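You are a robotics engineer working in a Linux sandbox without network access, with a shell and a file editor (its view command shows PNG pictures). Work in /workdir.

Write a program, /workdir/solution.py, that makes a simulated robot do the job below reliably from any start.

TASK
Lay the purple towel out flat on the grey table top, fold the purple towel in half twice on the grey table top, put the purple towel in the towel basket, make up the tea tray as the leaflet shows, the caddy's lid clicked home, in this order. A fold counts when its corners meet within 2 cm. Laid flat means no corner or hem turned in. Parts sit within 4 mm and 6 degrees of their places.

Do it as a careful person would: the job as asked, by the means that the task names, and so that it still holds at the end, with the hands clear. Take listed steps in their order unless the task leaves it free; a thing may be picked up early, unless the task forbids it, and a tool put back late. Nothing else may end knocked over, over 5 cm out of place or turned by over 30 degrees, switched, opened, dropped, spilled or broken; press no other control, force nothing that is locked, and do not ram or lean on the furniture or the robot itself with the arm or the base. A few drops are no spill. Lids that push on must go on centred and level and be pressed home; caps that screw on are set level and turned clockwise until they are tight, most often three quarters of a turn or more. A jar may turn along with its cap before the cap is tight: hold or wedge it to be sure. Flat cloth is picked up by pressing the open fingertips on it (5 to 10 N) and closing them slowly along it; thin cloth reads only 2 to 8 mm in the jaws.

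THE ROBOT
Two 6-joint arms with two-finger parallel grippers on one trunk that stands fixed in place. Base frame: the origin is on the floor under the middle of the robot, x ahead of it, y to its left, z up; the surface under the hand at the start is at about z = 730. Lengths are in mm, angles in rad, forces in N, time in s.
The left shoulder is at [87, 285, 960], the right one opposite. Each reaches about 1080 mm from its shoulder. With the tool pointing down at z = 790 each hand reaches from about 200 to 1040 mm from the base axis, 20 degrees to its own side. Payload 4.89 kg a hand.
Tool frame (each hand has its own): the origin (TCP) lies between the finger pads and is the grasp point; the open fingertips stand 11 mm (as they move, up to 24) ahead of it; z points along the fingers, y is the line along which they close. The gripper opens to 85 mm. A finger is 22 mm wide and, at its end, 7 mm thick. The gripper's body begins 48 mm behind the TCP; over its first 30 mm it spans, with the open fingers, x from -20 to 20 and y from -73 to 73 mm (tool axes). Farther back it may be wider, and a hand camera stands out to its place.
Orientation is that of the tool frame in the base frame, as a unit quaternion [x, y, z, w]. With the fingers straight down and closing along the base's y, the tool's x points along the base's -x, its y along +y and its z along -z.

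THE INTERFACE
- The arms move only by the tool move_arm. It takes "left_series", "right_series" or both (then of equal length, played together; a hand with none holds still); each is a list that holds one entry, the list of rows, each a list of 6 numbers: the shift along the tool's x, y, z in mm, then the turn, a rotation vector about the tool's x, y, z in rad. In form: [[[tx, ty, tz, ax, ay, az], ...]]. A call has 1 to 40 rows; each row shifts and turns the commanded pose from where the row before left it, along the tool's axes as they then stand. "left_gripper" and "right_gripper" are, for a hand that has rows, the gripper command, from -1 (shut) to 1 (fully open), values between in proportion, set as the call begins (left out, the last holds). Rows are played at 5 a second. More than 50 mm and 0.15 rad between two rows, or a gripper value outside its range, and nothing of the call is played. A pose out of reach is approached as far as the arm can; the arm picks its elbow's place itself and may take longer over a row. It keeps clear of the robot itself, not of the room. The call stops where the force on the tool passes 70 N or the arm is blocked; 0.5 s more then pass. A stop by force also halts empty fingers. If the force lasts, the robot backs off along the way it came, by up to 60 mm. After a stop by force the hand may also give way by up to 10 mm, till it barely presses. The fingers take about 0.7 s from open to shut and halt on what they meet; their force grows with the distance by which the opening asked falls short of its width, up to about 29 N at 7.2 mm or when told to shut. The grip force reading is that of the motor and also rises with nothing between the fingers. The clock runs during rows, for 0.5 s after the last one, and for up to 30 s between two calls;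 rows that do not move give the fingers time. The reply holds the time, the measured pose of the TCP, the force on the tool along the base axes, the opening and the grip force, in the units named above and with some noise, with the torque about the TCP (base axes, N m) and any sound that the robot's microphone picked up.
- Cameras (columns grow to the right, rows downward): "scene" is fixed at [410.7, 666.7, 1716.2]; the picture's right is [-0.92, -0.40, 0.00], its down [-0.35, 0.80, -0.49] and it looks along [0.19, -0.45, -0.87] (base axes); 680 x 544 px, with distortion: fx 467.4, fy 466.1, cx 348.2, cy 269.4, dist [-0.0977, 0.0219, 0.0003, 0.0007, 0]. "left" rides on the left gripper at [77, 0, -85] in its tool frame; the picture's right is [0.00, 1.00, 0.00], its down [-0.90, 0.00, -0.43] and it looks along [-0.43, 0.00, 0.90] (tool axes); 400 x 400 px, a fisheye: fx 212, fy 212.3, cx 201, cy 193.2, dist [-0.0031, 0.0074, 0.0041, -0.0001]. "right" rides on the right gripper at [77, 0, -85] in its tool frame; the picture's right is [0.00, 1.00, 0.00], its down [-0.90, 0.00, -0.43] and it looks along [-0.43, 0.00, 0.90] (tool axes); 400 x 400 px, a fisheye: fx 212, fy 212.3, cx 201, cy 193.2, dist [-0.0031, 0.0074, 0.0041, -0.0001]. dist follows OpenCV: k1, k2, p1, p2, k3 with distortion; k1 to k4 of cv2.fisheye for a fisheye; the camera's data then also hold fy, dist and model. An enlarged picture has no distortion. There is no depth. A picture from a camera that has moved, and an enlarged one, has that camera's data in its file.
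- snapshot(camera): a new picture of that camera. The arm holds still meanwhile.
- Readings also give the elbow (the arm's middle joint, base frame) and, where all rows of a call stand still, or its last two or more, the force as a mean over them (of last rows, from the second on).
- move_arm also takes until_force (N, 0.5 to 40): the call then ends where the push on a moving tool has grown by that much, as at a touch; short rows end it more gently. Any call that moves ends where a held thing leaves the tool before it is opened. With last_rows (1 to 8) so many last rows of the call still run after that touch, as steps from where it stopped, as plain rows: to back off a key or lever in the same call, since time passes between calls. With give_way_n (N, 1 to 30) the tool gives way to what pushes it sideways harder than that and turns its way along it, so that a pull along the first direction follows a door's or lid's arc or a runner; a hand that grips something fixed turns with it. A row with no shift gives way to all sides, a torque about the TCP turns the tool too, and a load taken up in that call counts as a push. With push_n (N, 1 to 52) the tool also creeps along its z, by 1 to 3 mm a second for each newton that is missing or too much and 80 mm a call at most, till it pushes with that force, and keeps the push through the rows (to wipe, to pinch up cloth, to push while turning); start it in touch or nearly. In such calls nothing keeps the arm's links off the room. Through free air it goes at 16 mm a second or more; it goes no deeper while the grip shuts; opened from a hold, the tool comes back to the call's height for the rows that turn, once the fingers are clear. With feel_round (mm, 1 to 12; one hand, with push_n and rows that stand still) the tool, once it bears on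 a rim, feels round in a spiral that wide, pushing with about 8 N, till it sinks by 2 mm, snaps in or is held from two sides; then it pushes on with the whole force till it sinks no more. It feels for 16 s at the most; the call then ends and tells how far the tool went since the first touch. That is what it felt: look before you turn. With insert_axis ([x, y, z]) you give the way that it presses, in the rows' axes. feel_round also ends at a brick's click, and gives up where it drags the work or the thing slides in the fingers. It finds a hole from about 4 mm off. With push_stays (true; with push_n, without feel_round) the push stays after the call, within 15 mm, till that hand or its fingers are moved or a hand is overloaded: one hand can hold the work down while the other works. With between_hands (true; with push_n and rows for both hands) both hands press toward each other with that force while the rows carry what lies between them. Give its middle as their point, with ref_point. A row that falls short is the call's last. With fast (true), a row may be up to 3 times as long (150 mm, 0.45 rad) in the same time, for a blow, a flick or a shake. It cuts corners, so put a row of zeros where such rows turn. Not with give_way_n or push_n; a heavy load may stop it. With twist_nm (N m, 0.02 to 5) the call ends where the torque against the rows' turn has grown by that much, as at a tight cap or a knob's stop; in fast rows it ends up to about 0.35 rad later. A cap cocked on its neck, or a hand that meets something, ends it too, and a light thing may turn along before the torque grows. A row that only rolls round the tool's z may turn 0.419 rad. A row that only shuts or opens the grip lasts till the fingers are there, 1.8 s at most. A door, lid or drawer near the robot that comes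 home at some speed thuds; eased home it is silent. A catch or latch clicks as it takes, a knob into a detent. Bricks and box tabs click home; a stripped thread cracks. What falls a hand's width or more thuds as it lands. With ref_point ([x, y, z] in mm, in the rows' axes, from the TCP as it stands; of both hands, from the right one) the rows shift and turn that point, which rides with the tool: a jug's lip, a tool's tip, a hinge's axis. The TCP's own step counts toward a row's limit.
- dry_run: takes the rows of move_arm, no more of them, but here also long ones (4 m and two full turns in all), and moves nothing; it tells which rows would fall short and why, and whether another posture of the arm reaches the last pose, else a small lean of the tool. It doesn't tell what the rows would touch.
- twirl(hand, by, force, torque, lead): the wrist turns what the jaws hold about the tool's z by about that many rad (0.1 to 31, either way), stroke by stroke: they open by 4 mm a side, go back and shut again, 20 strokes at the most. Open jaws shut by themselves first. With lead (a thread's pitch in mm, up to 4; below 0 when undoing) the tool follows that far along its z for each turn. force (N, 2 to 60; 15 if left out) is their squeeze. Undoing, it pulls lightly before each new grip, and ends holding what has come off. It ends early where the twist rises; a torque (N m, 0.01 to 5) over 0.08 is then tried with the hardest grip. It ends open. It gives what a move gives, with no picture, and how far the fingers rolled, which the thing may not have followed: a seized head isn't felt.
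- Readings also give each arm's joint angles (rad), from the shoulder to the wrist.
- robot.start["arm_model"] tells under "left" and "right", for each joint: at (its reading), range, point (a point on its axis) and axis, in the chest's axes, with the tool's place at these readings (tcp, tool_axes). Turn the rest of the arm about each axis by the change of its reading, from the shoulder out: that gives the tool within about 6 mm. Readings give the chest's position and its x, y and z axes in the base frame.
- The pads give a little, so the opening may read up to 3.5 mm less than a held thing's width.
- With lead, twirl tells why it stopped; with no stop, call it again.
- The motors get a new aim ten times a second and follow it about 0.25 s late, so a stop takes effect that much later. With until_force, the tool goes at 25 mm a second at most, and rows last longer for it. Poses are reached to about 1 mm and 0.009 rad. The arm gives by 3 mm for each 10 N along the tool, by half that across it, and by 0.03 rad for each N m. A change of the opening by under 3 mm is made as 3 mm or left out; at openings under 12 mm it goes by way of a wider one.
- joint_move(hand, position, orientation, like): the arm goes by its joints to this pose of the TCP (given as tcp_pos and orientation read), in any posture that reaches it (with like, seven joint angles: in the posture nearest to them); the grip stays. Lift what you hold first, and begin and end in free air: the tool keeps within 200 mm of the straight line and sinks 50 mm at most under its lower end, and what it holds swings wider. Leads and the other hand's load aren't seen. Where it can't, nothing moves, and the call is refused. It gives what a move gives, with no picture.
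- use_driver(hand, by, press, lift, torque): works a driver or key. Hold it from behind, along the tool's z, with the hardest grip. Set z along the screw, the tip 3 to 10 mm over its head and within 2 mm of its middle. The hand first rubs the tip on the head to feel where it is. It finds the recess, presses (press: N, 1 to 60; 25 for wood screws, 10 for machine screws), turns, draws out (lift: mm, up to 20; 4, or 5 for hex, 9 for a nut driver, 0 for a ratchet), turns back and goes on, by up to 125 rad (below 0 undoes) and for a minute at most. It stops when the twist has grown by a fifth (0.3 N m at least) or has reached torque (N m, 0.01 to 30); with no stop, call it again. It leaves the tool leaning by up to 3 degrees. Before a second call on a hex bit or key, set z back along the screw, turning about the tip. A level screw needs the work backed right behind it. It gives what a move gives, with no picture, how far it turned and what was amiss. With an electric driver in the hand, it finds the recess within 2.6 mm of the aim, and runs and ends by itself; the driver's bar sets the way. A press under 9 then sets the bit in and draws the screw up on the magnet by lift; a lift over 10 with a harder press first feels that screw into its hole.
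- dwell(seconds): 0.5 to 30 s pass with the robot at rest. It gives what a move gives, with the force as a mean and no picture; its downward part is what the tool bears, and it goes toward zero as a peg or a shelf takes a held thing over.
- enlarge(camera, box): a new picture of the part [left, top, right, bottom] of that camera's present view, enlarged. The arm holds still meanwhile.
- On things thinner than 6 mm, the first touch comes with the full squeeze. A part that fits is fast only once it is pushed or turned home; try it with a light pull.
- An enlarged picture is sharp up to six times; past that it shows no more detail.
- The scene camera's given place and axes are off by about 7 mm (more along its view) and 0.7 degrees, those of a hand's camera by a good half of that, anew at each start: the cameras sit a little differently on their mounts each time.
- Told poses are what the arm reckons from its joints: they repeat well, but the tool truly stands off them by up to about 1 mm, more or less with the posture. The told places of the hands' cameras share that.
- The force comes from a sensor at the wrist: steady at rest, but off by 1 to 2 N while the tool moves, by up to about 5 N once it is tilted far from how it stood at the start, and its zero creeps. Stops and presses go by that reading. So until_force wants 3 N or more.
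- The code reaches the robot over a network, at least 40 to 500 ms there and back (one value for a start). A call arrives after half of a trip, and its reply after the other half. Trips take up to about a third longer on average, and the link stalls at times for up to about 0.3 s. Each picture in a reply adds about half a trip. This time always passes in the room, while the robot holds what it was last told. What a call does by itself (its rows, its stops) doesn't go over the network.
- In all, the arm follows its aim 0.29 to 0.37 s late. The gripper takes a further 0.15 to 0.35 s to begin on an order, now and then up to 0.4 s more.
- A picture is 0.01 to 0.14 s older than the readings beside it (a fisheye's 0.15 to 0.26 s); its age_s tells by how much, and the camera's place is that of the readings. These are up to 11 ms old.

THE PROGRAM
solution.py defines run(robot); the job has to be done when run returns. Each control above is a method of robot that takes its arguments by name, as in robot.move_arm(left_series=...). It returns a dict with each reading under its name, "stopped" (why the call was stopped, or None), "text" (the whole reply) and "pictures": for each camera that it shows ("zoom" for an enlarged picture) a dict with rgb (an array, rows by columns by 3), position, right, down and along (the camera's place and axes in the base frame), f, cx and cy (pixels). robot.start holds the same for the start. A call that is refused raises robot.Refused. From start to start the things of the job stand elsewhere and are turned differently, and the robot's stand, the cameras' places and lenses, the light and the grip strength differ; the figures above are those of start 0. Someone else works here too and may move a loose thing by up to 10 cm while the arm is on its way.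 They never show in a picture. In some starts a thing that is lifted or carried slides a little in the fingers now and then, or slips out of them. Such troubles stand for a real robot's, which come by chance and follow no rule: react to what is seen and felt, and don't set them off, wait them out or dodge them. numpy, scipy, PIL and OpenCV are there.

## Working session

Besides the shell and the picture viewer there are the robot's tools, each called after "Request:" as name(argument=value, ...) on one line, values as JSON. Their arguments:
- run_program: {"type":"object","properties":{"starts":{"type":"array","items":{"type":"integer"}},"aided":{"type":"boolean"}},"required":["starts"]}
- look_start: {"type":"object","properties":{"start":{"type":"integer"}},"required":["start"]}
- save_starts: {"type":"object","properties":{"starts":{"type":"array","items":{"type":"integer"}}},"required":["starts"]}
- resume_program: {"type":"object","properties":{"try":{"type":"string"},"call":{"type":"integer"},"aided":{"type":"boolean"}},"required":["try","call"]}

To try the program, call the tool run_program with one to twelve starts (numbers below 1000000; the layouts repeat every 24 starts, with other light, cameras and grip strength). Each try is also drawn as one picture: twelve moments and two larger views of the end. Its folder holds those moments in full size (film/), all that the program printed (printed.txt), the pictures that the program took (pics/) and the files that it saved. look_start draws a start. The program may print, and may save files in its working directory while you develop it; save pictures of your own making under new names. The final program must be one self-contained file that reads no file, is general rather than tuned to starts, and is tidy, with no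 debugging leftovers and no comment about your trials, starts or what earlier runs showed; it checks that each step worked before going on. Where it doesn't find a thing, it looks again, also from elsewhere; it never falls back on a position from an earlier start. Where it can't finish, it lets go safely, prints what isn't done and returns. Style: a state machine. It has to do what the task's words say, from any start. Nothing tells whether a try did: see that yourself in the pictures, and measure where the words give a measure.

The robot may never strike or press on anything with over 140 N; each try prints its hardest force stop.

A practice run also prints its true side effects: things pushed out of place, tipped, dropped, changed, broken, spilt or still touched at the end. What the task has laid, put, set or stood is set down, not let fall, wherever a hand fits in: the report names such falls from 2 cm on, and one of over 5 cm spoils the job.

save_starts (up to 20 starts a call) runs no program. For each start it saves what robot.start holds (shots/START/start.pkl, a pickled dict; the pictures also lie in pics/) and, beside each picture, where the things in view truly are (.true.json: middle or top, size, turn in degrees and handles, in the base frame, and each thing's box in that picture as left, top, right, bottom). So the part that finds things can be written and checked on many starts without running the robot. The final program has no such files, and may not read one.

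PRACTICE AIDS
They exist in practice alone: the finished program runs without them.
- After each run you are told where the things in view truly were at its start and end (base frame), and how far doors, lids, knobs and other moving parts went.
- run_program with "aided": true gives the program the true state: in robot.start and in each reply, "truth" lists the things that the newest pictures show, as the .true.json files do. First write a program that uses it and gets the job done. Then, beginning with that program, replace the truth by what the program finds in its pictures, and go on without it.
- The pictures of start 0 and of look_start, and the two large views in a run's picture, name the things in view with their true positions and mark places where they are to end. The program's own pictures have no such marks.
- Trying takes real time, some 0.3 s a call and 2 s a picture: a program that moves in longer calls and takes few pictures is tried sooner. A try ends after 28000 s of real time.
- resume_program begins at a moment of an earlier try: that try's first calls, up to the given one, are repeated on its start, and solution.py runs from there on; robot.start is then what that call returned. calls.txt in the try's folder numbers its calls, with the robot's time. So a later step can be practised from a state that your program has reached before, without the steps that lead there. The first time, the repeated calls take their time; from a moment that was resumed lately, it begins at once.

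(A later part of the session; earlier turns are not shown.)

Request:
run_program(starts=[217,218,219,220,221,222,223,224,225,226,227,228], aided=true)

```text
start 217: the program ran to its end; ended at 1312 s after 620 calls; force stops 0; side effects: none; picture: runs/069_start217/film.png
truly, at the start (base frame, mm): purple towel middle [680.0, -80.0, 749.0], its own corners [[588.0, -34.0, 733.0], [633.0, -139.0, 733.0], [658.0, -202.0, 738.0], [801.0, 30.0, 738.0]], 34% lying open; grey table top top [858.0, -80.0, 730.0], turned -90.0 degrees; chaki basket top [764.0, -460.0, 734.0], turned -91.0 degrees; lacquer tea tray middle [635.0, 355.0, 740.0], turned -172.0 degrees; clay teapot middle [926.0, 285.0, 762.0], turned 130.0 degrees; tea strainer middle [738.0, 75.0, 749.0], turned -173.0 degrees; clay teapot lid middle [863.0, 0.0, 744.0], turned 35.0 degrees; copper caddy middle [607.0, -211.0, 762.0], turned 167.0 degrees; inner caddy lid middle [725.0, -278.0, 739.0], turned -132.0 degrees; celadon cup middle [649.0, 92.0, 758.0], turned -55.0 degrees; celadon cup middle [551.0, -82.0, 758.0], turned 67.0 degrees; wrapped sweet middle [816.0, -175.0, 738.0], turned -12.0 degrees; outer caddy lid middle [561.0, -444.0, 745.0], turned -115.0 degrees; towel basket middle [764.0, -460.0, 744.0], turned -91.0 degrees
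truly, at the end (base frame, mm): purple towel middle [767.0, -462.0, 746.0], its own corners [[687.0, -533.0, 737.0], [681.0, -529.0, 742.0], [684.0, -528.0, 755.0], [703.0, -535.0, 737.0]], 27% lying open; grey table top top [858.0, -80.0, 730.0], turned -90.0 degrees; chaki basket top [764.0, -460.0, 734.0], turned -91.0 degrees; lacquer tea tray middle [638.0, 353.0, 740.0], turned -173.0 degrees; clay teapot middle [693.0, 359.0, 770.0], turned -171.0 degrees; tea strainer middle [686.0, 337.0, 781.0], turned -125.0 degrees; clay teapot lid middle [686.0, 337.0, 807.0], turned 53.0 degrees; copper caddy middle [579.0, 303.0, 770.0], turned -84.0 degrees; inner caddy lid middle [579.0, 303.0, 805.0], turned -74.0 degrees; celadon cup middle [617.0, 400.0, 766.0], turned -25.0 degrees; celadon cup middle [554.0, 376.0, 766.0], turned 77.0 degrees; wrapped sweet middle [694.0, 420.0, 746.0], turned -173.0 degrees; outer caddy lid middle [579.0, 303.0, 804.0], turned -97.0 degrees
Planning anew: the teapot sits too far off its place.
Trouble in 'assemble': stopped in row 21 (left hand): the held thing left the tool; the commanded pose is now the measured one.
Trouble in 'assemble': the outer lid is not where it was.
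Planning anew: the outer lid does not go into its place.
Planning anew: the sweet does not go into its place.
The job is done.

start 218: the program ran to its end; ended at 684 s after 287 calls; force stops 0; side effects: none; picture: runs/069_start218/film.png
truly, at the start (base frame, mm): purple towel middle [653.0, -30.0, 751.0], its own corners [[558.0, 7.0, 736.0], [610.0, -97.0, 733.0], [636.0, -155.0, 738.0], [763.0, 87.0, 739.0]], 31% lying open; grey table top top [808.0, -80.0, 730.0], turned -90.0 degrees; chaki basket top [713.0, -440.0, 734.0], turned -77.0 degrees; lacquer tea tray middle [568.0, 216.0, 740.0], turned -77.0 degrees; clay teapot middle [835.0, 325.0, 762.0], turned 38.0 degrees; tea strainer middle [742.0, 176.0, 749.0], turned -90.0 degrees; clay teapot lid middle [878.0, 175.0, 744.0], turned -175.0 degrees; copper caddy middle [514.0, -300.0, 762.0], turned 29.0 degrees; inner caddy lid middle [501.0, -606.0, 739.0], turned 164.0 degrees; celadon cup middle [830.0, -12.0, 758.0], turned -121.0 degrees; celadon cup middle [548.0, -204.0, 758.0], turned 43.0 degrees; wrapped sweet middle [886.0, -197.0, 738.0], turned 127.0 degrees; outer caddy lid middle [471.0, -508.0, 745.0], turned -155.0 degrees; towel basket middle [713.0, -440.0, 744.0], turned -77.0 degrees
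truly, at the end (base frame, mm): purple towel middle [684.0, -91.0, 741.0], its own corners [[789.0, 17.0, 752.0], [646.0, -140.0, 733.0], [786.0, -263.0, 735.0], [777.0, 45.0, 739.0]], 53% lying open; grey table top top [808.0, -80.0, 730.0], turned -90.0 degrees; chaki basket top [713.0, -440.0, 734.0], turned -77.0 degrees; lacquer tea tray middle [568.0, 216.0, 740.0], turned -77.0 degrees; clay teapot middle [835.0, 325.0, 762.0], turned 38.0 degrees; tea strainer middle [742.0, 176.0, 749.0], turned -90.0 degrees; clay teapot lid middle [878.0, 175.0, 744.0], turned -175.0 degrees; copper caddy middle [498.0, -370.0, 762.0], turned 19.0 degrees; inner caddy lid middle [501.0, -606.0, 739.0], turned 164.0 degrees; celadon cup middle [717.0, 391.0, 758.0], turned -101.0 degrees; celadon cup middle [719.0, 292.0, 758.0], turned 83.0 degrees; wrapped sweet middle [886.0, -197.0, 738.0], turned 127.0 degrees; outer caddy lid middle [471.0, -508.0, 745.0], turned -155.0 degrees; towel basket middle [713.0, -440.0, 744.0], turned -77.0 degrees
Not done: teapot, strainer, teapot lid, caddy, inner lid, outer lid, cup, cup, sweet.

start 219: the program ran to its end; ended at 730 s after 304 calls; force stops 0; side effects: none; picture: runs/069_start219/film.png
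truly, at the start (base frame, mm): purple towel middle [730.0, 70.0, 749.0], its own corners [[638.0, 116.0, 733.0], [683.0, 11.0, 733.0], [708.0, -52.0, 738.0], [851.0, 180.0, 738.0]], 34% lying open; grey table top top [908.0, 70.0, 730.0], turned -90.0 degrees; chaki basket top [800.0, -264.0, 734.0], turned -101.0 degrees; lacquer tea tray middle [662.0, 348.0, 740.0], turned -86.0 degrees; clay teapot middle [867.0, 432.0, 762.0], turned 80.0 degrees; tea strainer middle [815.0, 268.0, 749.0], turned -4.0 degrees; clay teapot lid middle [914.0, 292.0, 744.0], turned 158.0 degrees; copper caddy middle [580.0, 45.0, 762.0], turned -122.0 degrees; inner caddy lid middle [687.0, -526.0, 739.0], turned -52.0 degrees; celadon cup middle [928.0, 49.0, 758.0], turned 124.0 degrees; celadon cup middle [905.0, 168.0, 758.0], turned -113.0 degrees; wrapped sweet middle [936.0, -92.0, 738.0], turned -151.0 degrees; outer caddy lid middle [595.0, -249.0, 745.0], turned 26.0 degrees; towel basket middle [800.0, -264.0, 744.0], turned -101.0 degrees
truly, at the end (base frame, mm): purple towel middle [806.0, -266.0, 748.0], its own corners [[735.0, -321.0, 737.0], [716.0, -324.0, 757.0], [708.0, -319.0, 741.0], [722.0, -322.0, 737.0]], 26% lying open; grey table top top [908.0, 70.0, 730.0], turned -90.0 degrees; chaki basket top [800.0, -264.0, 734.0], turned -101.0 degrees; lacquer tea tray middle [662.0, 348.0, 740.0], turned -86.0 degrees; clay teapot middle [867.0, 432.0, 762.0], turned 80.0 degrees; tea strainer middle [757.0, 603.0, 749.0], turned 16.0 degrees; clay teapot lid middle [914.0, 292.0, 744.0], turned 158.0 degrees; copper caddy middle [599.0, 545.0, 762.0], turned -63.0 degrees; inner caddy lid middle [687.0, -526.0, 739.0], turned -52.0 degrees; celadon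 cup middle [919.0, 545.0, 758.0], turned 154.0 degrees; celadon cup middle [819.0, 303.0, 758.0], turned -93.0 degrees; wrapped sweet middle [1021.0, 364.0, 738.0], turned 175.0 degrees; outer caddy lid middle [595.0, -249.0, 745.0], turned 26.0 degrees
Not done: teapot, strainer, teapot lid, caddy, inner lid, outer lid, cup, cup, sweet.

start 220: the program ran to its end; ended at 652 s after 284 calls; force stops 0; side effects: none; picture: runs/069_start220/film.png
truly, at the start (base frame, mm): purple towel middle [727.0, 30.0, 750.0], its own corners [[628.0, 75.0, 738.0], [678.0, -32.0, 733.0], [704.0, -94.0, 738.0], [837.0, 146.0, 739.0]], 31% lying open; grey table top top [908.0, 20.0, 730.0], turned -90.0 degrees; chaki basket top [882.0, -326.0, 734.0], turned -91.0 degrees; lacquer tea tray middle [665.0, 364.0, 740.0], turned -99.0 degrees; clay teapot middle [925.0, 502.0, 762.0], turned 129.0 degrees; tea strainer middle [861.0, 266.0, 749.0], turned -153.0 degrees; clay teapot lid middle [979.0, 253.0, 744.0], turned -86.0 degrees; copper caddy middle [621.0, -169.0, 762.0], turned -172.0 degrees; inner caddy lid middle [704.0, -169.0, 739.0], turned 53.0 degrees; celadon cup middle [958.0, 116.0, 758.0], turned 9.0 degrees; celadon cup middle [748.0, 158.0, 758.0], turned 132.0 degrees; wrapped sweet middle [931.0, -117.0, 738.0], turned -109.0 degrees; outer caddy lid middle [656.0, -343.0, 745.0], turned 53.0 degrees; towel basket middle [882.0, -326.0, 744.0], turned -91.0 degrees
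truly, at the end (base frame, mm): purple towel middle [891.0, -325.0, 746.0], its own corners [[824.0, -397.0, 737.0], [821.0, -392.0, 759.0], [802.0, -389.0, 745.0], [811.0, -399.0, 737.0]], 27% lying open; grey table top top [908.0, 20.0, 730.0], turned -90.0 degrees; chaki basket top [882.0, -326.0, 734.0], turned -91.0 degrees; lacquer tea tray middle [665.0, 364.0, 740.0], turned -99.0 degrees; clay teapot middle [925.0, 502.0, 762.0], turned 129.0 degrees; tea strainer middle [861.0, 266.0, 749.0], turned -153.0 degrees; clay teapot lid middle [979.0, 253.0, 744.0], turned -86.0 degrees; copper caddy middle [624.0, 626.0, 762.0], turned -112.0 degrees; inner caddy lid middle [603.0, -254.0, 739.0], turned 23.0 degrees; celadon cup middle [922.0, 347.0, 758.0], turned 30.0 degrees; celadon cup middle [843.0, 385.0, 758.0], turned -177.0 degrees; wrapped sweet middle [803.0, 606.0, 738.0], turned -74.0 degrees; outer caddy lid middle [656.0, -343.0, 745.0], turned 53.0 degrees
Trouble in 'fold_first': forced.
Not done: teapot, strainer, teapot lid, caddy, inner lid, outer lid, cup, cup, sweet.

start 221: the program ran to its end; ended at 480 s after 216 calls; force stops 0; side effects: none; picture: runs/069_start221/film.png
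truly, at the start (base frame, mm): purple towel middle [680.0, 120.0, 749.0], its own corners [[588.0, 166.0, 733.0], [633.0, 61.0, 733.0], [658.0, -2.0, 738.0], [801.0, 230.0, 738.0]], 34% lying open; grey table top top [858.0, 120.0, 730.0], turned -90.0 degrees; chaki basket top [638.0, -170.0, 734.0], turned -66.0 degrees; lacquer tea tray middle [612.0, 374.0, 740.0], turned -92.0 degrees; clay teapot middle [859.0, 638.0, 762.0], turned 64.0 degrees; tea strainer middle [826.0, 364.0, 749.0], turned -171.0 degrees; clay teapot lid middle [963.0, 334.0, 744.0], turned -67.0 degrees; copper caddy middle [529.0, 126.0, 762.0], turned 177.0 degrees; inner caddy lid middle [655.0, -427.0, 739.0], turned -49.0 degrees; celadon cup middle [859.0, 188.0, 758.0], turned -134.0 degrees; celadon cup middle [827.0, -37.0, 758.0], turned -90.0 degrees; wrapped sweet middle [934.0, -19.0, 738.0], turned -120.0 degrees; outer caddy lid middle [529.0, -366.0, 745.0], turned 4.0 degrees; towel basket middle [638.0, -170.0, 744.0], turned -66.0 degrees
truly, at the end (base frame, mm): purple towel middle [640.0, -177.0, 746.0], its own corners [[541.0, -134.0, 737.0], [539.0, -132.0, 745.0], [547.0, -142.0, 760.0], [552.0, -142.0, 737.0]], 27% lying open; grey table top top [858.0, 120.0, 730.0], turned -90.0 degrees; chaki basket top [638.0, -170.0, 734.0], turned -66.0 degrees; lacquer tea tray middle [611.0, 494.0, 740.0], turned -92.0 degrees; clay teapot middle [859.0, 638.0, 762.0], turned 64.0 degrees; tea strainer middle [830.0, 429.0, 749.0], turned -160.0 degrees; clay teapot lid middle [963.0, 334.0, 744.0], turned -67.0 degrees; copper caddy middle [791.0, 528.0, 762.0], turned -152.0 degrees; inner caddy lid middle [655.0, -427.0, 739.0], turned -49.0 degrees; celadon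 cup middle [930.0, 468.0, 758.0], turned -125.0 degrees; celadon cup middle [789.0, -71.0, 758.0], turned -91.0 degrees; wrapped sweet middle [934.0, -19.0, 738.0], turned -120.0 degrees; outer caddy lid middle [529.0, -366.0, 745.0], turned 4.0 degrees; towel basket middle [638.0, -170.0, 744.0], turned -66.0 degrees
Not done: teapot, strainer, teapot lid, caddy, inner lid, outer lid, cup, cup, sweet.

start 222: the program ran to its end; ended at 896 s after 444 calls; force stops 0; side effects: none; picture: runs/069_start222/film.png
truly, at the start (base frame, mm): purple towel middle [655.0, -44.0, 750.0], its own corners [[565.0, 11.0, 733.0], [596.0, -102.0, 733.0], [620.0, -160.0, 737.0], [784.0, 50.0, 738.0]], 31% lying open; grey table top top [808.0, -30.0, 730.0], turned -90.0 degrees; chaki basket top [762.0, -380.0, 734.0], turned -113.0 degrees; lacquer tea tray middle [594.0, 337.0, 740.0], turned -87.0 degrees; clay teapot middle [942.0, 362.0, 762.0], turned -48.0 degrees; tea strainer middle [646.0, 116.0, 749.0], turned -102.0 degrees; clay teapot lid middle [741.0, 134.0, 744.0], turned -170.0 degrees; copper caddy middle [549.0, -233.0, 762.0], turned 161.0 degrees; inner caddy lid middle [512.0, -121.0, 739.0], turned 167.0 degrees; celadon cup middle [820.0, -59.0, 758.0], turned -90.0 degrees; celadon cup middle [875.0, 133.0, 758.0], turned -70.0 degrees; wrapped sweet middle [773.0, -175.0, 738.0], turned -26.0 degrees; outer caddy lid middle [610.0, -576.0, 745.0], turned -4.0 degrees; towel basket middle [762.0, -380.0, 744.0], turned -113.0 degrees
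truly, at the end (base frame, mm): purple towel middle [764.0, -382.0, 747.0], its own corners [[662.0, -414.0, 737.0], [660.0, -412.0, 744.0], [665.0, -418.0, 760.0], [676.0, -420.0, 737.0]], 26% lying open; grey table top top [808.0, -30.0, 730.0], turned -90.0 degrees; chaki basket top [762.0, -380.0, 734.0], turned -113.0 degrees; lacquer tea tray middle [592.0, 337.0, 740.0], turned -87.0 degrees; clay teapot middle [590.0, 392.0, 770.0], turned -87.0 degrees; tea strainer middle [611.0, 384.0, 781.0], turned -54.0 degrees; clay teapot lid middle [611.0, 384.0, 807.0], turned -151.0 degrees; copper caddy middle [637.0, 274.0, 770.0], turned -159.0 degrees; inner caddy lid middle [637.0, 274.0, 805.0], turned -164.0 degrees; celadon cup middle [543.0, 319.0, 766.0], turned -21.0 degrees; celadon cup middle [561.0, 256.0, 766.0], turned -90.0 degrees; wrapped sweet middle [529.0, 397.0, 746.0], turned -87.0 degrees; outer caddy lid middle [637.0, 274.0, 804.0], turned 70.0 degrees
The job is done.

start 223: the program ran to its end; ended at 650 s after 273 calls; force stops 0; side effects: none; picture: runs/069_start223/film.png
truly, at the start (base frame, mm): purple towel middle [725.0, -16.0, 751.0], its own corners [[630.0, 29.0, 735.0], [676.0, -78.0, 733.0], [692.0, -132.0, 733.0], [847.0, 85.0, 738.0]], 35% lying open; grey table top top [908.0, -80.0, 730.0], turned -90.0 degrees; chaki basket top [898.0, -437.0, 734.0], turned -94.0 degrees; lacquer tea tray middle [657.0, 296.0, 740.0], turned -93.0 degrees; clay teapot middle [991.0, 361.0, 762.0], turned -144.0 degrees; tea strainer middle [844.0, 234.0, 749.0], turned -160.0 degrees; clay teapot lid middle [922.0, -6.0, 744.0], turned 21.0 degrees; copper caddy middle [690.0, -417.0, 762.0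], turned -128.0 degrees; inner caddy lid middle [719.0, -273.0, 739.0], turned 11.0 degrees; celadon cup middle [960.0, -103.0, 758.0], turned 55.0 degrees; celadon cup middle [804.0, 102.0, 758.0], turned 168.0 degrees; wrapped sweet middle [846.0, -214.0, 738.0], turned 0.0 degrees; outer caddy lid middle [683.0, -626.0, 745.0], turned -118.0 degrees; towel basket middle [898.0, -437.0, 744.0], turned -94.0 degrees
truly, at the end (base frame, mm): purple towel middle [901.0, -431.0, 747.0], its own corners [[813.0, -491.0, 744.0], [825.0, -511.0, 745.0], [830.0, -498.0, 737.0], [819.0, -488.0, 740.0]], 27% lying open; grey table top top [908.0, -80.0, 730.0], turned -90.0 degrees; chaki basket top [898.0, -437.0, 734.0], turned -94.0 degrees; lacquer tea tray middle [657.0, 296.0, 740.0], turned -93.0 degrees; clay teapot middle [991.0, 361.0, 762.0], turned -144.0 degrees; tea strainer middle [844.0, 234.0, 749.0], turned -160.0 degrees; clay teapot lid middle [897.0, 478.0, 745.0], turned 51.0 degrees; copper caddy middle [690.0, -417.0, 762.0], turned -128.0 degrees; inner caddy lid middle [719.0, -273.0, 739.0], turned 11.0 degrees; celadon cup middle [817.0, 537.0, 758.0], turned 105.0 degrees; celadon cup middle [837.0, 358.0, 758.0], turned -102.0 degrees; wrapped sweet middle [978.0, 177.0, 738.0], turned 0.0 degrees; outer caddy lid middle [683.0, -626.0, 745.0], turned -118.0 degrees
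Not done: teapot, strainer, teapot lid, caddy, inner lid, outer lid, cup, cup, sweet.

start 224: the program ran to its end; ended at 833 s after 355 calls; force stops 0; side effects: none; picture: runs/069_start224/film.png
truly, at the start (base frame, mm): purple towel middle [730.0, 20.0, 749.0], its own corners [[638.0, 66.0, 733.0], [683.0, -39.0, 733.0], [708.0, -102.0, 738.0], [851.0, 130.0, 738.0]], 34% lying open; grey table top top [908.0, 20.0, 730.0], turned -90.0 degrees; chaki basket top [809.0, -381.0, 734.0], turned 79.0 degrees; lacquer tea tray middle [712.0, 387.0, 740.0], turned -96.0 degrees; clay teapot middle [914.0, 480.0, 762.0], turned 64.0 degrees; tea strainer middle [637.0, 202.0, 749.0], turned -16.0 degrees; clay teapot lid middle [950.0, 179.0, 744.0], turned 106.0 degrees; copper caddy middle [647.0, -151.0, 762.0], turned 98.0 degrees; inner caddy lid middle [584.0, -251.0, 739.0], turned 47.0 degrees; celadon cup middle [846.0, -150.0, 758.0], turned -77.0 degrees; celadon cup middle [850.0, 197.0, 758.0], turned 43.0 degrees; wrapped sweet middle [973.0, -100.0, 738.0], turned -76.0 degrees; outer caddy lid middle [635.0, -414.0, 745.0], turned 83.0 degrees; towel basket middle [809.0, -381.0, 744.0], turned 79.0 degrees
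truly, at the end (base frame, mm): purple towel middle [731.0, -54.0, 733.0], its own corners [[566.0, 96.0, 733.0], [594.0, -221.0, 733.0], [903.0, -195.0, 735.0], [881.0, 99.0, 734.0]], 96% lying open; grey table top top [908.0, 20.0, 730.0], turned -90.0 degrees; chaki basket top [809.0, -381.0, 734.0], turned 79.0 degrees; lacquer tea tray middle [712.0, 387.0, 740.0], turned -96.0 degrees; clay teapot middle [914.0, 480.0, 762.0], turned 64.0 degrees; tea strainer middle [637.0, 202.0, 749.0], turned -16.0 degrees; clay teapot lid middle [950.0, 179.0, 744.0], turned 106.0 degrees; copper caddy middle [860.0, 310.0, 762.0], turned 128.0 degrees; inner caddy lid middle [578.0, 629.0, 739.0], turned 127.0 degrees; celadon cup middle [978.0, -229.0, 758.0], turned -87.0 degrees; celadon cup middle [850.0, 197.0, 758.0], turned 43.0 degrees; wrapped sweet middle [973.0, -100.0, 738.0], turned -76.0 degrees; outer caddy lid middle [635.0, -414.0, 745.0], turned 83.0 degrees
Not done: teapot, strainer, teapot lid, caddy, inner lid, outer lid, cup, cup, sweet.

start 225: the program ran to its end; ended at 949 s after 401 calls; force stops 0; side effects: none; picture: runs/069_start225/film.png
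truly, at the start (base frame, mm): purple towel middle [680.0, 120.0, 749.0], its own corners [[588.0, 166.0, 733.0], [633.0, 61.0, 733.0], [658.0, -2.0, 738.0], [801.0, 230.0, 738.0]], 34% lying open; grey table top top [858.0, 120.0, 730.0], turned -90.0 degrees; chaki basket top [816.0, -243.0, 734.0], turned 87.0 degrees; lacquer tea tray middle [625.0, 459.0, 740.0], turned -83.0 degrees; clay teapot middle [970.0, 496.0, 762.0], turned -78.0 degrees; tea strainer middle [640.0, 246.0, 749.0], turned 113.0 degrees; clay teapot lid middle [843.0, 357.0, 744.0], turned 6.0 degrees; copper caddy middle [534.0, 37.0, 762.0], turned -64.0 degrees; inner caddy lid middle [621.0, -279.0, 739.0], turned 130.0 degrees; celadon cup middle [854.0, 181.0, 758.0], turned 143.0 degrees; celadon cup middle [903.0, 51.0, 758.0], turned 21.0 degrees; wrapped sweet middle [912.0, -47.0, 738.0], turned -76.0 degrees; outer caddy lid middle [538.0, -297.0, 745.0], turned -175.0 degrees; towel basket middle [816.0, -243.0, 744.0], turned 87.0 degrees
truly, at the end (base frame, mm): purple towel middle [818.0, -244.0, 746.0], its own corners [[732.0, -309.0, 737.0], [732.0, -312.0, 747.0], [739.0, -315.0, 758.0], [745.0, -302.0, 737.0]], 26% lying open; grey table top top [858.0, 120.0, 730.0], turned -90.0 degrees; chaki basket top [816.0, -243.0, 734.0], turned 87.0 degrees; lacquer tea tray middle [625.0, 459.0, 740.0], turned -83.0 degrees; clay teapot middle [617.0, 514.0, 770.0], turned -83.0 degrees; tea strainer middle [641.0, 507.0, 781.0], turned -146.0 degrees; clay teapot lid middle [640.0, 507.0, 807.0], turned 26.0 degrees; copper caddy middle [674.0, 399.0, 770.0], turned -23.0 degrees; inner caddy lid middle [674.0, 400.0, 805.0], turned -180.0 degrees; celadon cup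 middle [577.0, 438.0, 766.0], turned -166.0 degrees; celadon cup middle [600.0, 376.0, 766.0], turned 11.0 degrees; wrapped sweet middle [557.0, 513.0, 746.0], turned -83.0 degrees; outer caddy lid middle [674.0, 399.0, 804.0], turned -126.0 degrees
The job is done.

start 226: the program ran to its end; ended at 901 s after 346 calls; force stops 0; side effects: none; picture: runs/069_start226/film.png
truly, at the start (base frame, mm): purple towel middle [700.0, 85.0, 750.0], its own corners [[597.0, 112.0, 735.0], [659.0, 17.0, 733.0], [686.0, -35.0, 733.0], [796.0, 216.0, 739.0]], 34% lying open; grey table top top [908.0, 20.0, 730.0], turned -90.0 degrees; chaki basket top [827.0, -322.0, 734.0], turned -135.0 degrees; lacquer tea tray middle [652.0, 333.0, 740.0], turned -91.0 degrees; clay teapot middle [860.0, 522.0, 762.0], turned -168.0 degrees; tea strainer middle [808.0, 301.0, 749.0], turned 18.0 degrees; clay teapot lid middle [920.0, 47.0, 744.0], turned -90.0 degrees; copper caddy middle [594.0, -56.0, 762.0], turned 38.0 degrees; inner caddy lid middle [624.0, -241.0, 739.0], turned 102.0 degrees; celadon cup middle [904.0, 247.0, 758.0], turned 77.0 degrees; celadon cup middle [897.0, -60.0, 758.0], turned -66.0 degrees; wrapped sweet middle [990.0, -39.0, 738.0], turned 91.0 degrees; outer caddy lid middle [629.0, -426.0, 745.0], turned -175.0 degrees; towel basket middle [827.0, -322.0, 744.0], turned -135.0 degrees
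truly, at the end (base frame, mm): purple towel middle [827.0, -329.0, 747.0], its own corners [[719.0, -319.0, 742.0], [722.0, -318.0, 737.0], [727.0, -331.0, 737.0], [723.0, -322.0, 764.0]], 26% lying open; grey table top top [908.0, 20.0, 730.0], turned -90.0 degrees; chaki basket top [827.0, -322.0, 734.0], turned -135.0 degrees; lacquer tea tray middle [652.0, 333.0, 740.0], turned -91.0 degrees; clay teapot middle [860.0, 522.0, 762.0], turned -168.0 degrees; tea strainer middle [808.0, 301.0, 749.0], turned 18.0 degrees; clay teapot lid middle [913.0, 266.0, 745.0], turned -80.0 degrees; copper caddy middle [615.0, 566.0, 762.0], turned 98.0 degrees; inner caddy lid middle [624.0, -241.0, 739.0], turned 102.0 degrees; celadon cup middle [854.0, 387.0, 758.0], turned 87.0 degrees; celadon cup middle [754.0, 587.0, 758.0], turned -26.0 degrees; wrapped sweet middle [990.0, -39.0, 738.0], turned 91.0 degrees; outer caddy lid middle [629.0, -426.0, 745.0], turned -175.0 degrees
Trouble in 'spread': stopped in row 12 (right hand): the held thing left the tool; the commanded pose is now the measured one.
Trouble in 'fold_second': forced.
Not done: teapot, strainer, teapot lid, caddy, inner lid, outer lid, cup, cup, sweet.

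start 227: the program ran to its end; ended at 461 s after 211 calls; force stops 0; side effects: none; picture: runs/069_start227/film.png
truly, at the start (base frame, mm): purple towel middle [677.0, 103.0, 750.0], its own corners [[583.0, 157.0, 736.0], [628.0, 45.0, 733.0], [638.0, -5.0, 734.0], [813.0, 189.0, 740.0]], 30% lying open; grey table top top [858.0, 70.0, 730.0], turned -90.0 degrees; chaki basket top [852.0, -290.0, 734.0], turned 67.0 degrees; lacquer tea tray middle [592.0, 385.0, 740.0], turned -86.0 degrees; clay teapot middle [872.0, 538.0, 762.0], turned -57.0 degrees; tea strainer middle [766.0, 276.0, 749.0], turned 154.0 degrees; clay teapot lid middle [1007.0, 343.0, 744.0], turned -160.0 degrees; copper caddy middle [626.0, -244.0, 762.0], turned -100.0 degrees; inner caddy lid middle [547.0, -65.0, 739.0], turned 173.0 degrees; celadon cup middle [880.0, 266.0, 758.0], turned 133.0 degrees; celadon cup middle [956.0, -73.0, 758.0], turned -175.0 degrees; wrapped sweet middle [712.0, -97.0, 738.0], turned 135.0 degrees; outer caddy lid middle [644.0, -391.0, 745.0], turned 56.0 degrees; towel basket middle [852.0, -290.0, 744.0], turned 67.0 degrees
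truly, at the end (base frame, mm): purple towel middle [857.0, -295.0, 746.0], its own corners [[753.0, -331.0, 737.0], [775.0, -329.0, 737.0], [758.0, -330.0, 754.0], [750.0, -327.0, 741.0]], 27% lying open; grey table top top [858.0, 70.0, 730.0], turned -90.0 degrees; chaki basket top [852.0, -290.0, 734.0], turned 67.0 degrees; lacquer tea tray middle [592.0, 385.0, 740.0], turned -86.0 degrees; clay teapot middle [872.0, 538.0, 762.0], turned -57.0 degrees; tea strainer middle [785.0, 321.0, 749.0], turned 154.0 degrees; clay teapot lid middle [1007.0, 343.0, 744.0], turned -160.0 degrees; copper caddy middle [626.0, -244.0, 762.0], turned -100.0 degrees; inner caddy lid middle [549.0, -201.0, 739.0], turned 163.0 degrees; celadon cup middle [866.0, 402.0, 758.0], turned 143.0 degrees; celadon cup middle [956.0, -73.0, 758.0], turned -175.0 degrees; wrapped sweet middle [907.0, 300.0, 738.0], turned 135.0 degrees; outer caddy lid middle [644.0, -391.0, 745.0], turned 56.0 degrees
Planning anew: the sweet is turned otherwise than was thought.
Not done: teapot, strainer, teapot lid, caddy, inner lid, outer lid, cup, cup, sweet.

start 228: the program ran to its end; ended at 602 s after 246 calls; force stops 0; side effects: none; picture: runs/069_start228/film.png
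truly, at the start (base frame, mm): purple towel middle [625.0, 20.0, 750.0], its own corners [[524.0, 44.0, 734.0], [593.0, -53.0, 733.0], [632.0, -109.0, 737.0], [709.0, 156.0, 739.0]], 34% lying open; grey table top top [858.0, -30.0, 730.0], turned -90.0 degrees; chaki basket top [779.0, -388.0, 734.0], turned -93.0 degrees; lacquer tea tray middle [600.0, 270.0, 740.0], turned -94.0 degrees; clay teapot middle [902.0, 382.0, 762.0], turned -170.0 degrees; tea strainer middle [782.0, 182.0, 749.0], turned 176.0 degrees; clay teapot lid middle [903.0, 159.0, 744.0], turned -88.0 degrees; copper caddy middle [553.0, -242.0, 762.0], turned -40.0 degrees; inner caddy lid middle [604.0, -373.0, 739.0], turned -38.0 degrees; celadon cup middle [856.0, 14.0, 758.0], turned 114.0 degrees; celadon cup middle [901.0, -127.0, 758.0], turned 179.0 degrees; wrapped sweet middle [758.0, -218.0, 738.0], turned -4.0 degrees; outer caddy lid middle [585.0, -529.0, 745.0], turned 78.0 degrees; towel basket middle [779.0, -388.0, 744.0], turned -93.0 degrees
truly, at the end (base frame, mm): purple towel middle [783.0, -385.0, 746.0], its own corners [[697.0, -455.0, 737.0], [694.0, -451.0, 747.0], [699.0, -440.0, 758.0], [707.0, -442.0, 737.0]], 26% lying open; grey table top top [858.0, -30.0, 730.0], turned -90.0 degrees; chaki basket top [779.0, -388.0, 734.0], turned -93.0 degrees; lacquer tea tray middle [600.0, 270.0, 740.0], turned -94.0 degrees; clay teapot middle [902.0, 382.0, 762.0], turned -170.0 degrees; tea strainer middle [782.0, 182.0, 749.0], turned 176.0 degrees; clay teapot lid middle [903.0, 159.0, 744.0], turned -88.0 degrees; copper caddy middle [767.0, 321.0, 762.0], turned 10.0 degrees; inner caddy lid middle [604.0, -373.0, 739.0], turned -38.0 degrees; celadon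 cup middle [846.0, 261.0, 758.0], turned 128.0 degrees; celadon cup middle [926.0, -40.0, 758.0], turned -172.0 degrees; wrapped sweet middle [766.0, 441.0, 738.0], turned -5.0 degrees; outer caddy lid middle [585.0, -529.0, 745.0], turned 78.0 degrees
Trouble in 'make_room': stopped in row 1 (right hand): the held thing left the tool; the commanded pose is now the measured one.
Not done: teapot, strainer, teapot lid, caddy, inner lid, outer lid, cup, cup, sweet.
```

```bash
cd /workdir; cd tmp; python3 fs.py '069_*'; cat tl.sh; cd ..; for s in 218 224 226; do echo == $s; bash tmp/tl.sh 069_start$s | cut -c1-200; done
```

```text
69_start217 flat rot -3 sides [316. 311. 306. 311.]
69_start217 flat rot -1 sides [314. 315. 309. 308.]
      fold_first ok FL-NL [ 2. 13.] FR-NR [-13.  14.] max 19
      fold_second ok FL [ 1. 13.] FR [ 2. 17.] NR [10. 10.] spread 17 z [ 3.  6. 16. 27.]
      turn_pad ok FL [ 1. 13.] FR [ 3. 17.] NR [11. 10.] spread 18 z [ 3.  6. 16. 26.]
      stow ok FL [ 1. 16.] FR [ 4. 22.] NR [ 5. 20.] spread 23 z [ 7.  7. 12. 25.]
69_start218 flat rot -0 sides [315. 316. 315. 311.]
      fold_first ok FL-NL [ 6. 11.] FR-NR [-10.  13.] max 16
69_start218 flat rot 0 sides [311. 309. 307. 315.]
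      fold_first BAD FL-NL [-12.  -2.] FR-NR [74. -0.] max 74
69_start219 flat rot -1 sides [315. 316. 311. 310.]
      fold_first ok FL-NL [2. 9.] FR-NR [-15.  15.] max 21
      fold_second ok FL [ 2. 10.] FR [-4. 17.] NR [14. 13.] spread 19 z [ 3.  7. 16. 29.]
69_start219 flat rot 1 sides [318. 308. 304. 312.]
      fold_first ok FL-NL [3. 7.] FR-NR [-2. 11.] max 11
      fold_second ok FL [2. 8.] FR [ 2. 22.] NR [4. 9.] spread 22 z [ 3.  7. 12. 28.]
      turn_pad ok FL [2. 8.] FR [ 3. 22.] NR [4. 9.] spread 22 z [ 3.  7. 12. 28.]
      stow ok FL [-4. 13.] FR [-4. 27.] NR [-7. 18.] spread 27 z [ 7.  7. 11. 27.]
69_start220 flat rot -2 sides [317. 308. 297. 308.]
69_start220 flat rot -0 sides [317. 314. 310. 312.]
69_start220 flat rot -0 sides [318. 316. 311. 316.]
      fold_first ok FL-NL [-1.  5.] FR-NR [-5. 15.] max 16
      fold_second ok FL [-1.  6.] FR [ 6. 17.] NR [13. -8.] spread 25 z [ 3.  9. 16. 23.]
      turn_pad ok FL [0. 6.] FR [ 7. 16.] NR [12. -8.] spread 25 z [ 3.  9. 16. 23.]
      stow ok FL [-3. 13.] FR [ 7. 22.] NR [5. 3.] spread 23 z [ 7.  7. 15. 29.]
69_start221 flat rot 3 sides [318. 296. 301. 313.]
69_start221 flat rot -1 sides [317. 316. 308. 310.]
      fold_first ok FL-NL [-1.  4.] FR-NR [-6.  7.] max 9
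      fold_second ok FL [-1.  4.] FR [-4.  7.] NR [ 7. -9.] spread 19 z [ 3.  8. 18. 31.]
      turn_pad ok FL [-2.  4.] FR [-3.  6.] NR [  6. -10.] spread 19 z [ 3.  8. 18. 31.]
      stow ok FL [-7. 12.] FR [-8. 14.] NR [-5.  2.] spread 16 z [ 7.  7. 15. 30.]
69_start222 flat rot 0 sides [318. 315. 310. 313.]
      fold_first ok FL-NL [8. 9.] FR-NR [ 0. 11.] max 12
      fold_second ok FL [7. 9.] FR [4. 9.] NR [6. 0.] spread 11 z [ 3.  8. 15. 29.]
      turn_pad ok FL [ 7. 10.] FR [4. 9.] NR [ 6. -0.] spread 13 z [ 3.  8. 15. 29.]
      stow ok FL [-1. 15.] FR [ 0. 18.] NR [-3. 11.] spread 18 z [ 7.  7. 14. 30.]
69_start223 flat rot -1 sides [316. 317. 307. 309.]
      fold_first ok FL-NL [ 4. 11.] FR-NR [-5. 13.] max 14
69_start223 flat rot 4 sides [316. 310. 305. 314.]
      fold_first ok FL-NL [14.  7.] FR-NR [10. 11.] max 15
      fold_second ok FL [15.  7.] FR [13.  8.] NR [-0. -1.] spread 17 z [ 6.  9. 14. 18.]
      turn_pad ok FL [14.  6.] FR [12.  7.] NR [-1. -3.] spread 18 z [ 6.  9. 14. 16.]
      stow ok FL [ 9. 12.] FR [ 6. 17.] NR [-13.   4.] spread 24 z [ 7. 10. 14. 15.]
69_start224 flat rot -4 sides [318. 312. 305. 310.]
69_start224 flat rot 0 sides [315. 313. 312. 310.]
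      fold_first ok FL-NL [ 3. 12.] FR-NR [-10.  15.] max 18
      fold_second ok FL [ 4. 11.] FR [-1. 15.] NR [9. 7.] spread 15 z [ 3.  8. 16. 27.]
69_start225 flat rot 3 sides [318. 306. 302. 312.]
69_start225 flat rot -1 sides [315. 315. 310. 308.]
      fold_first ok FL-NL [-0.  5.] FR-NR [-3. 11.] max 11
      fold_second ok FL [-1.  6.] FR [-6.  2.] NR [-2. -6.] spread 12 z [ 3.  8. 17. 30.]
      turn_pad ok FL [-1.  4.] FR [-6.  0.] NR [-3. -8.] spread 13 z [ 3.  8. 16. 30.]
      stow ok FL [-8. 12.] FR [-11.  12.] NR [-13.   5.] spread 16 z [ 7.  7. 17. 28.]
69_start226 flat rot 0 sides [317. 313. 306. 316.]
      fold_first ok FL-NL [4. 8.] FR-NR [-7. 12.] max 14
      make_room BAD FL-NL [5. 8.] FR-NR [15. 14.] max 21
69_start226 flat rot 0 sides [318. 312. 314. 315.]
      fold_first ok FL-NL [ 6. 11.] FR-NR [-8. 14.] max 16
      fold_second ok FL [ 5. 11.] FR [ 4. 11.] NR [10.  2.] spread 12 z [ 3.  7. 12. 36.]
      turn_pad ok FL [ 5. 11.] FR [ 4. 12.] NR [9. 1.] spread 13 z [ 3.  7. 12. 35.]
      stow ok FL [ 5. 13.] FR [ 2. 14.] NR [3. 9.] spread 14 z [ 7.  7. 12. 34.]
69_start227 flat rot 0 sides [318. 314. 306. 312.]
      fold_first ok FL-NL [1. 8.] FR-NR [-7. 12.] max 14
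      fold_second ok FL [-4.  9.] FR [-2. 12.] NR [4. 1.] spread 12 z [ 3.  9. 14. 25.]
      turn_pad ok FL [-3.  9.] FR [-1. 12.] NR [3. 1.] spread 12 z [ 3.  9. 14. 24.]
      stow ok FL [-12.  19.] FR [-9. 23.] NR [-8. 15.] spread 25 z [ 7.  7. 11. 24.]
69_start228 flat rot 1 sides [318. 298. 303. 315.]
69_start228 flat rot -0 sides [314. 316. 312. 310.]
      fold_first ok FL-NL [-10.   6.] FR-NR [-16.  11.] max 19
      fold_second ok FL [-10.   5.] FR [-11.   4.] NR [ 8. -1.] spread 20 z [ 3.  3. 17. 28.]
      turn_pad ok FL [-10.   6.] FR [-12.   5.] NR [ 8. -2.] spread 21 z [ 3.  3. 17. 28.]
      stow ok FL [-14.   8.] FR [-11.  12.] NR [1. 8.] spread 16 z [ 7.  7. 17. 28.]
fold_first 16 mean [ 2.  8. -1. 12.] sd [ 6.  4. 20.  4.]
fold_second 12 mean [ 1.  8.  0. 12.  7.  1.] sd [6. 3. 6. 6. 5. 7.]
turn_pad 10 mean [ 2.  8.  1. 11.  6. -1.] sd [6. 3. 7. 6. 5. 6.]
stow 10 mean [-3. 13. -2. 18. -4. 10.] sd [7. 3. 7. 5. 7. 6.]
make_room 1 mean [ 5.  8. 15. 14.] sd [0. 0. 0. 0.]
for d in "$@"; do echo "--- $d"; grep -v "^   #" /workdir/runs/$d/log.txt | grep -E "TOWEL|pinched|grips|twist|tightened|TROUBLE|VARIANT|=== (stow|rec|fold)|SKIP|UNDO|UNEXP|FORCED|SCRAM|Error" | sed -e 's/np.float64//g; s/array//g; s/, 73[0-9]\]/]/g; s/  */ /g; s/\(\.[0-9]\)[0-9]*/\1/g' | cut -c1-150; done
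== 218
--- 069_start218
TOWEL folds 0 BAD spread 273 [[558, 7], [610, -97], [636, -155], [763, 87]] 0.3 791.0
 * grips {'left': ([750.3, 63.5, 756.5, -33.2]), 'right': ([ 649.5, -134.3, 756.5, -32.6])}
 * pinched [(6.4, 12.8), (5.9, 17.3)]
TOWEL folds 0 BAD spread 439 [[462, 49], [455, -268], [762, -261], [773, 35]] 0.9 750.0
 * hem grips {'left': (([460.5, 29. ]), -91.6), 'right': (([ 453., -247.]), 88.3)}
 * tightened [(6.4, 4.0)] [(4.8, 21.8)]
 * pinched [(4.4, 21.8), (4.4, 22.0)]
TOWEL folds 0 ok spread 445 [[777, 48, 742], [780, -267], [464, -269], [466, 46]] 1.0 742.0
=== fold_first call 134 real 419
 * tightened [(6.4, 5.6)] [(4.4, 22.0)]
TOWEL folds 1 ok spread 326 [[475, 54], [464, -259], [474, -272], [469, 43]] 0.5 747.0
UNDO
 * grips {'left': ([503.5, 15.6, 756.5, 36.5])}
 * pinched [(4.0, 22.1)]
 * twist 135
TOWEL folds 0 BAD spread 361 [[743, -253], [628, -1], [488, 3, 743], [500, -148]] 0.4 765.0
 * grips {'left': ([608.7, -20.9, 756.5, -49.5]), 'right': ([ 722.9, -234.4, 756.5, 48.8])}
 * pinched [(8.8, 20.4), (5.5, 14.8)]
TOWEL folds 0 BAD spread 432 [[749, -242], [784, 44], [487, 64], [469, -252]] 0.9 749.0
 * hem grips {'left': (([484.5, 44. ]), -93.2), 'right': (([ 468. , -233.5]), 86.7)}
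 * tightened [(5.9, 5.1)] [(4.8, 21.9)]
 * pinched [(4.4, 21.7), (4.4, 21.8)]
TOWEL folds 0 ok spread 440 [[468, -262, 747], [467, 49], [782, 46], [777, -261, 741]] 0.9 747.0
=== fold_first call 203 real 672
TOWEL folds 1 BAD spread 311 [[453, -252, 747], [491, 57], [479, 55, 758], [527, -252, 746]] 0.4 764.0
 * grips {'right': ([ 512.9, 29.5, 756.5, -128.9])}
 * pinched [(8.8, 21.7)]
 * twist 0
TOWEL folds 0 BAD spread 295 [[555, -104], [760, -286], [781, -293], [593, -132]] 0.3 763.0
 * grips {'left': ([645.6, -7.4, 756.5, 4.6]), 'right': ([ 768.4, -268.1, 756.5, 23. ])}
 * pinched [(7.9, 11.8), (4.0, 22.2)]
TOWEL folds 0 BAD spread 314 [[622, 28], [605, -231], [761, -254], [619, 6]] 0.3 766.0
 * grips {'left': ([745.2, 30. , 756.5, -44.8]), 'right': ([ 612.3, -205.7, 756.5, -17.5])}
 * pinched [(8.4, 13.5), (6.4, 16.3)]
TOWEL folds 0 BAD spread 336 [[633, 19], [760, -256], [629, -257], [638, 57]] 0.4 761.0
 * hem grips {'left': (([634.5, 36.5]), -91.6), 'right': (([ 624., -238.]), 88.3)}
 * tightened [(7.7, 4.6)] [(5.5, 21.6)]
 * pinched [(5.5, 15.5), (5.5, 21.3)]
TOWEL folds 0 BAD spread 308 [[789, 17, 752], [646, -140], [786, -263], [777, 45]] 0.5 770.0
SKIP towel
== 224
--- 069_start224
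TOWEL folds 0 BAD spread 273 [[638, 66], [683, -39], [708, -102], [851, 130]] 0.3 788.0
 * grips {'left': ([837.2, 106.6, 756.5, -37.3]), 'right': ([724.9, -83.2, 756.5, -37.6])}
 * pinched [(4.5, 37.0), (3.9, 36.3)]
TOWEL folds 0 ok spread 442 [[563, 122], [543, -195], [855, -210], [872, 95]] 0.9 741.0
 * hem grips {'left': (([561., 103.]), -93.7), 'right': (([ 541.5, -173. ]), 86.2)}
 * tightened [(6.0, 6.8), (6.0, 5.2)] [(4.5, 36.6), (4.5, 36.9)]
 * pinched [(4.5, 36.7), (4.5, 37.4)]
TOWEL folds 0 ok spread 443 [[877, 105, 743], [880, -207], [567, -212], [567, 103, 742]] 1.0 743.0
=== fold_first call 138 real 423
TOWEL folds 1 ok spread 327 [[573, 112], [567, -200], [577, -215], [570, 100]] 0.5 749.0
=== fold_second call 150 real 458
TOWEL folds 2 ok spread 15 [[575, 101], [570, 105, 746], [580, 97, 757], [571, 90]] 0.2 762.0
UNDO
 * grips {'left': ([605.6, 73.4, 756.5, 46.5])}
 * pinched [(6.0, 16.8)]
 * twist 135
TOWEL folds 0 BAD spread 295 [[614, 49], [653, -42], [809, -172], [697, -30]] 0.4 782.0
 * grips {'left': ([581.3, 46.3, 756.5, 51.5]), 'right': ([ 792.5, -152.3, 756.5, 42.4])}
 * pinched [(4.5, 37.4), (3.6, 36.7)]
TOWEL folds 0 BAD spread 322 [[731, 81, 748], [723, 67], [842, -221, 746], [590, -86]] 0.5 767.0
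 * grips {'left': ([845.6, 72.3, 756.5, -85.2]), 'right': ([ 841.7, -201.6, 756.5, 23.3])}
 * pinched [(8.4, 36.1), (4.5, 36.7)]
TOWEL folds 0 BAD spread 315 [[740, 87, 743], [761, 84], [858, -205, 757], [596, -64, 740]] 0.6 770.0
 * grips {'left': ([747.5, 122.8, 756.5, 14.6]), 'right': ([ 853.5, -189.7, 756.5, 23.8])}
 * pinched [(6.9, 17.6), (3.9, 36.8)]
TOWEL folds 0 BAD spread 303 [[825, 76, 767], [848, 12], [867, -197, 741], [638, 1]] 0.3 779.0
 * grips {'left': ([801.8, 81.3, 756.5, 18.5]), 'right': ([ 851.6, -178.7, 756.5, 40.5])}
 * pinched [(8.7, 36.7), (6.3, 17.5)]
TOWEL folds 0 BAD spread 299 [[824, 27, 740], [840, 58], [846, -189, 745], [689, 66]] 0.3 784.0
 * grips {'left': ([ 870. , 60.4, 756.5, -112.3]), 'right': ([ 839.1, -169.2, 756.5, 26.1])}
 * pinched [(5.1, 36.9), (3.9, 36.6)]
TOWEL folds 0 BAD spread 301 [[858, 18], [746, -47], [858, -205, 754], [645, 7]] 0.4 772.0
 * grips {'left': ([672.1, 2.2, 756.5, 79.4]), 'right': ([ 850. , -191.1, 756.5, 36.6])}
 * tightened [(1.5, 0.0)] [(0.0, 30.4)]
 * pinched [(0.0, 29.7), (3.9, 8.0)]
TOWEL folds 0 BAD spread 301 [[854, 25], [751, -51], [853, -212, 745], [638, -2]] 0.4 775.0
 * grips {'left': ([760.9, 59.5, 756.5, 25.4]), 'right': ([ 827.8, -171.2, 756.5, 90.8])}
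 * pinched [(8.1, 17.0), (0.0, 29.9)]
TOWEL folds 0 BAD spread 294 [[850, 55], [750, -46], [859, -197, 765], [640, -1]] 0.4 776.0
 * grips {'left': ([823.7, 97.3, 756.5, -36.1]), 'right': ([675.1, -4.8, 756.5, -96. ])}
 * tightened [(0.9, 0.3)] [(0.0, 29.8)]
 * pinched [(8.7, 36.9), (0.0, 30.1)]
TOWEL folds 0 BAD spread 290 [[855, 60], [749, -37], [845, -192, 769], [640, 13]] 0.4 775.0
 * grips {'left': ([675.8, 9.9, 756.5, 83.6]), 'right': ([ 821.5, -165.5, 756.5, -25.2])}
 * tightened [(0.0, 2.0)] [(0.0, 29.7)]
 * pinched [(0.0, 30.1), (4.8, 36.3)]
TOWEL folds 0 BAD spread 309 [[844, 59], [747, -42], [852, -207], [633, 11]] 0.4 775.0
 * hem grips {'left': (([646.5, -6.5]), -44.8), 'right': (([ 834., -200.]), 135.1)}
 * tightened [(5.7, 3.3)] [(3.6, 36.6)]
 * pinched [(3.6, 36.7), (6.0, 24.5)]
TOWEL folds 0 BAD spread 445 [[566, 96], [594, -221], [903, -195], [881, 99]] 0.9 750.0
SKIP towel
== 226
--- 069_start226
TOWEL folds 0 BAD spread 274 [[597, 112], [659, 17], [686, -35], [796, 216]] 0.3 791.0
 * grips {'left': ([788.9, 191.5, 756.5, -17.6]), 'right': ([696.9, -9.2, 756.5, -25.3])}
 * pinched [(4.9, 26.3), (3.5, 8.8)]
 * TROUBLE spread stopped in row 12 (right hand): the held thing left the tool; the commanded pose is now the measured one 
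=== recover call 120 real 348
TOWEL folds 0 BAD spread 394 [[520, 232, 647], [528, -68, 588], [690, -123], [745, 182]] 0.6 739.0
 * hem grips {'left': (([745.8, 160. ]), -100.6), 'right': (([ 693.2, -104. ]), 79.3)}
 * pinched [(4.3, 25.9), (4.3, 26.1)]
TOWEL folds 0 ok spread 443 [[556, 186], [556, -131], [869, -126], [872, 180]] 0.9 738.0
=== fold_first call 170 real 470
 * tightened [(6.1, 5.8)] [(4.3, 25.7)]
TOWEL folds 1 ok spread 325 [[560, 187], [560, -130], [553, -118], [564, 195, 746]] 0.5 748.0
=== fold_second call 184 real 513
FORCED SLIP
 * TROUBLE fold_second forced 
=== recover call 204 real 598
TOWEL folds 1 BAD spread 206 [[560, 183], [657, 7, 759], [672, 21, 744], [565, 191, 746]] 0.4 766.0
 * grips {'left': ([595.3, 157. , 756.5, 41.5])}
 * pinched [(4.3, 25.5)]
 * twist 135
TOWEL folds 0 BAD spread 339 [[584, 19, 772], [608, 111], [727, 134, 747], [846, -130]] 0.4 780.0
 * hem grips {'left': (([732., 119.]), -66.2), 'right': (([ 846., -109.]), 113.7)}
 * tightened [(8.4, 6.2)] [(6.7, 16.0)]
 * pinched [(6.1, 13.9), (4.3, 25.7)]
TOWEL folds 0 BAD spread 434 [[556, -119], [568, 196, 742], [877, 171], [865, -120]] 0.9 747.0
 * hem grips {'left': (([564., 179.]), -91.9), 'right': (([555. , -98.5]), 88.0)}
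 * tightened [(6.4, 5.3), (7.5, 6.8)] [(4.9, 26.1), (4.9, 26.0)]
 * pinched [(4.9, 26.1), (4.9, 25.6)]
TOWEL folds 0 ok spread 445 [[873, -131], [876, 183], [561, 187], [561, -131]] 1.0 741.0
=== fold_first call 289 real 864
TOWEL folds 1 ok spread 329 [[557, -120, 743], [568, 195, 740], [562, 184], [565, -134]] 0.5 745.0
=== fold_second call 301 real 902
TOWEL folds 2 ok spread 12 [[564, 186, 742], [565, 186], [560, 175], [570, 177, 766]] 0.2 766.0
TOWEL folds 2 ok spread 13 [[606, -41, 742], [607, -40], [613, -51], [618, -43, 765]] 0.2 765.0
=== stow call 329 real 991
TOWEL folds 2 ok spread 14 [[719, -319, 742], [722, -318], [727, -331], [723, -322, 764]] 0.2 764.0
```

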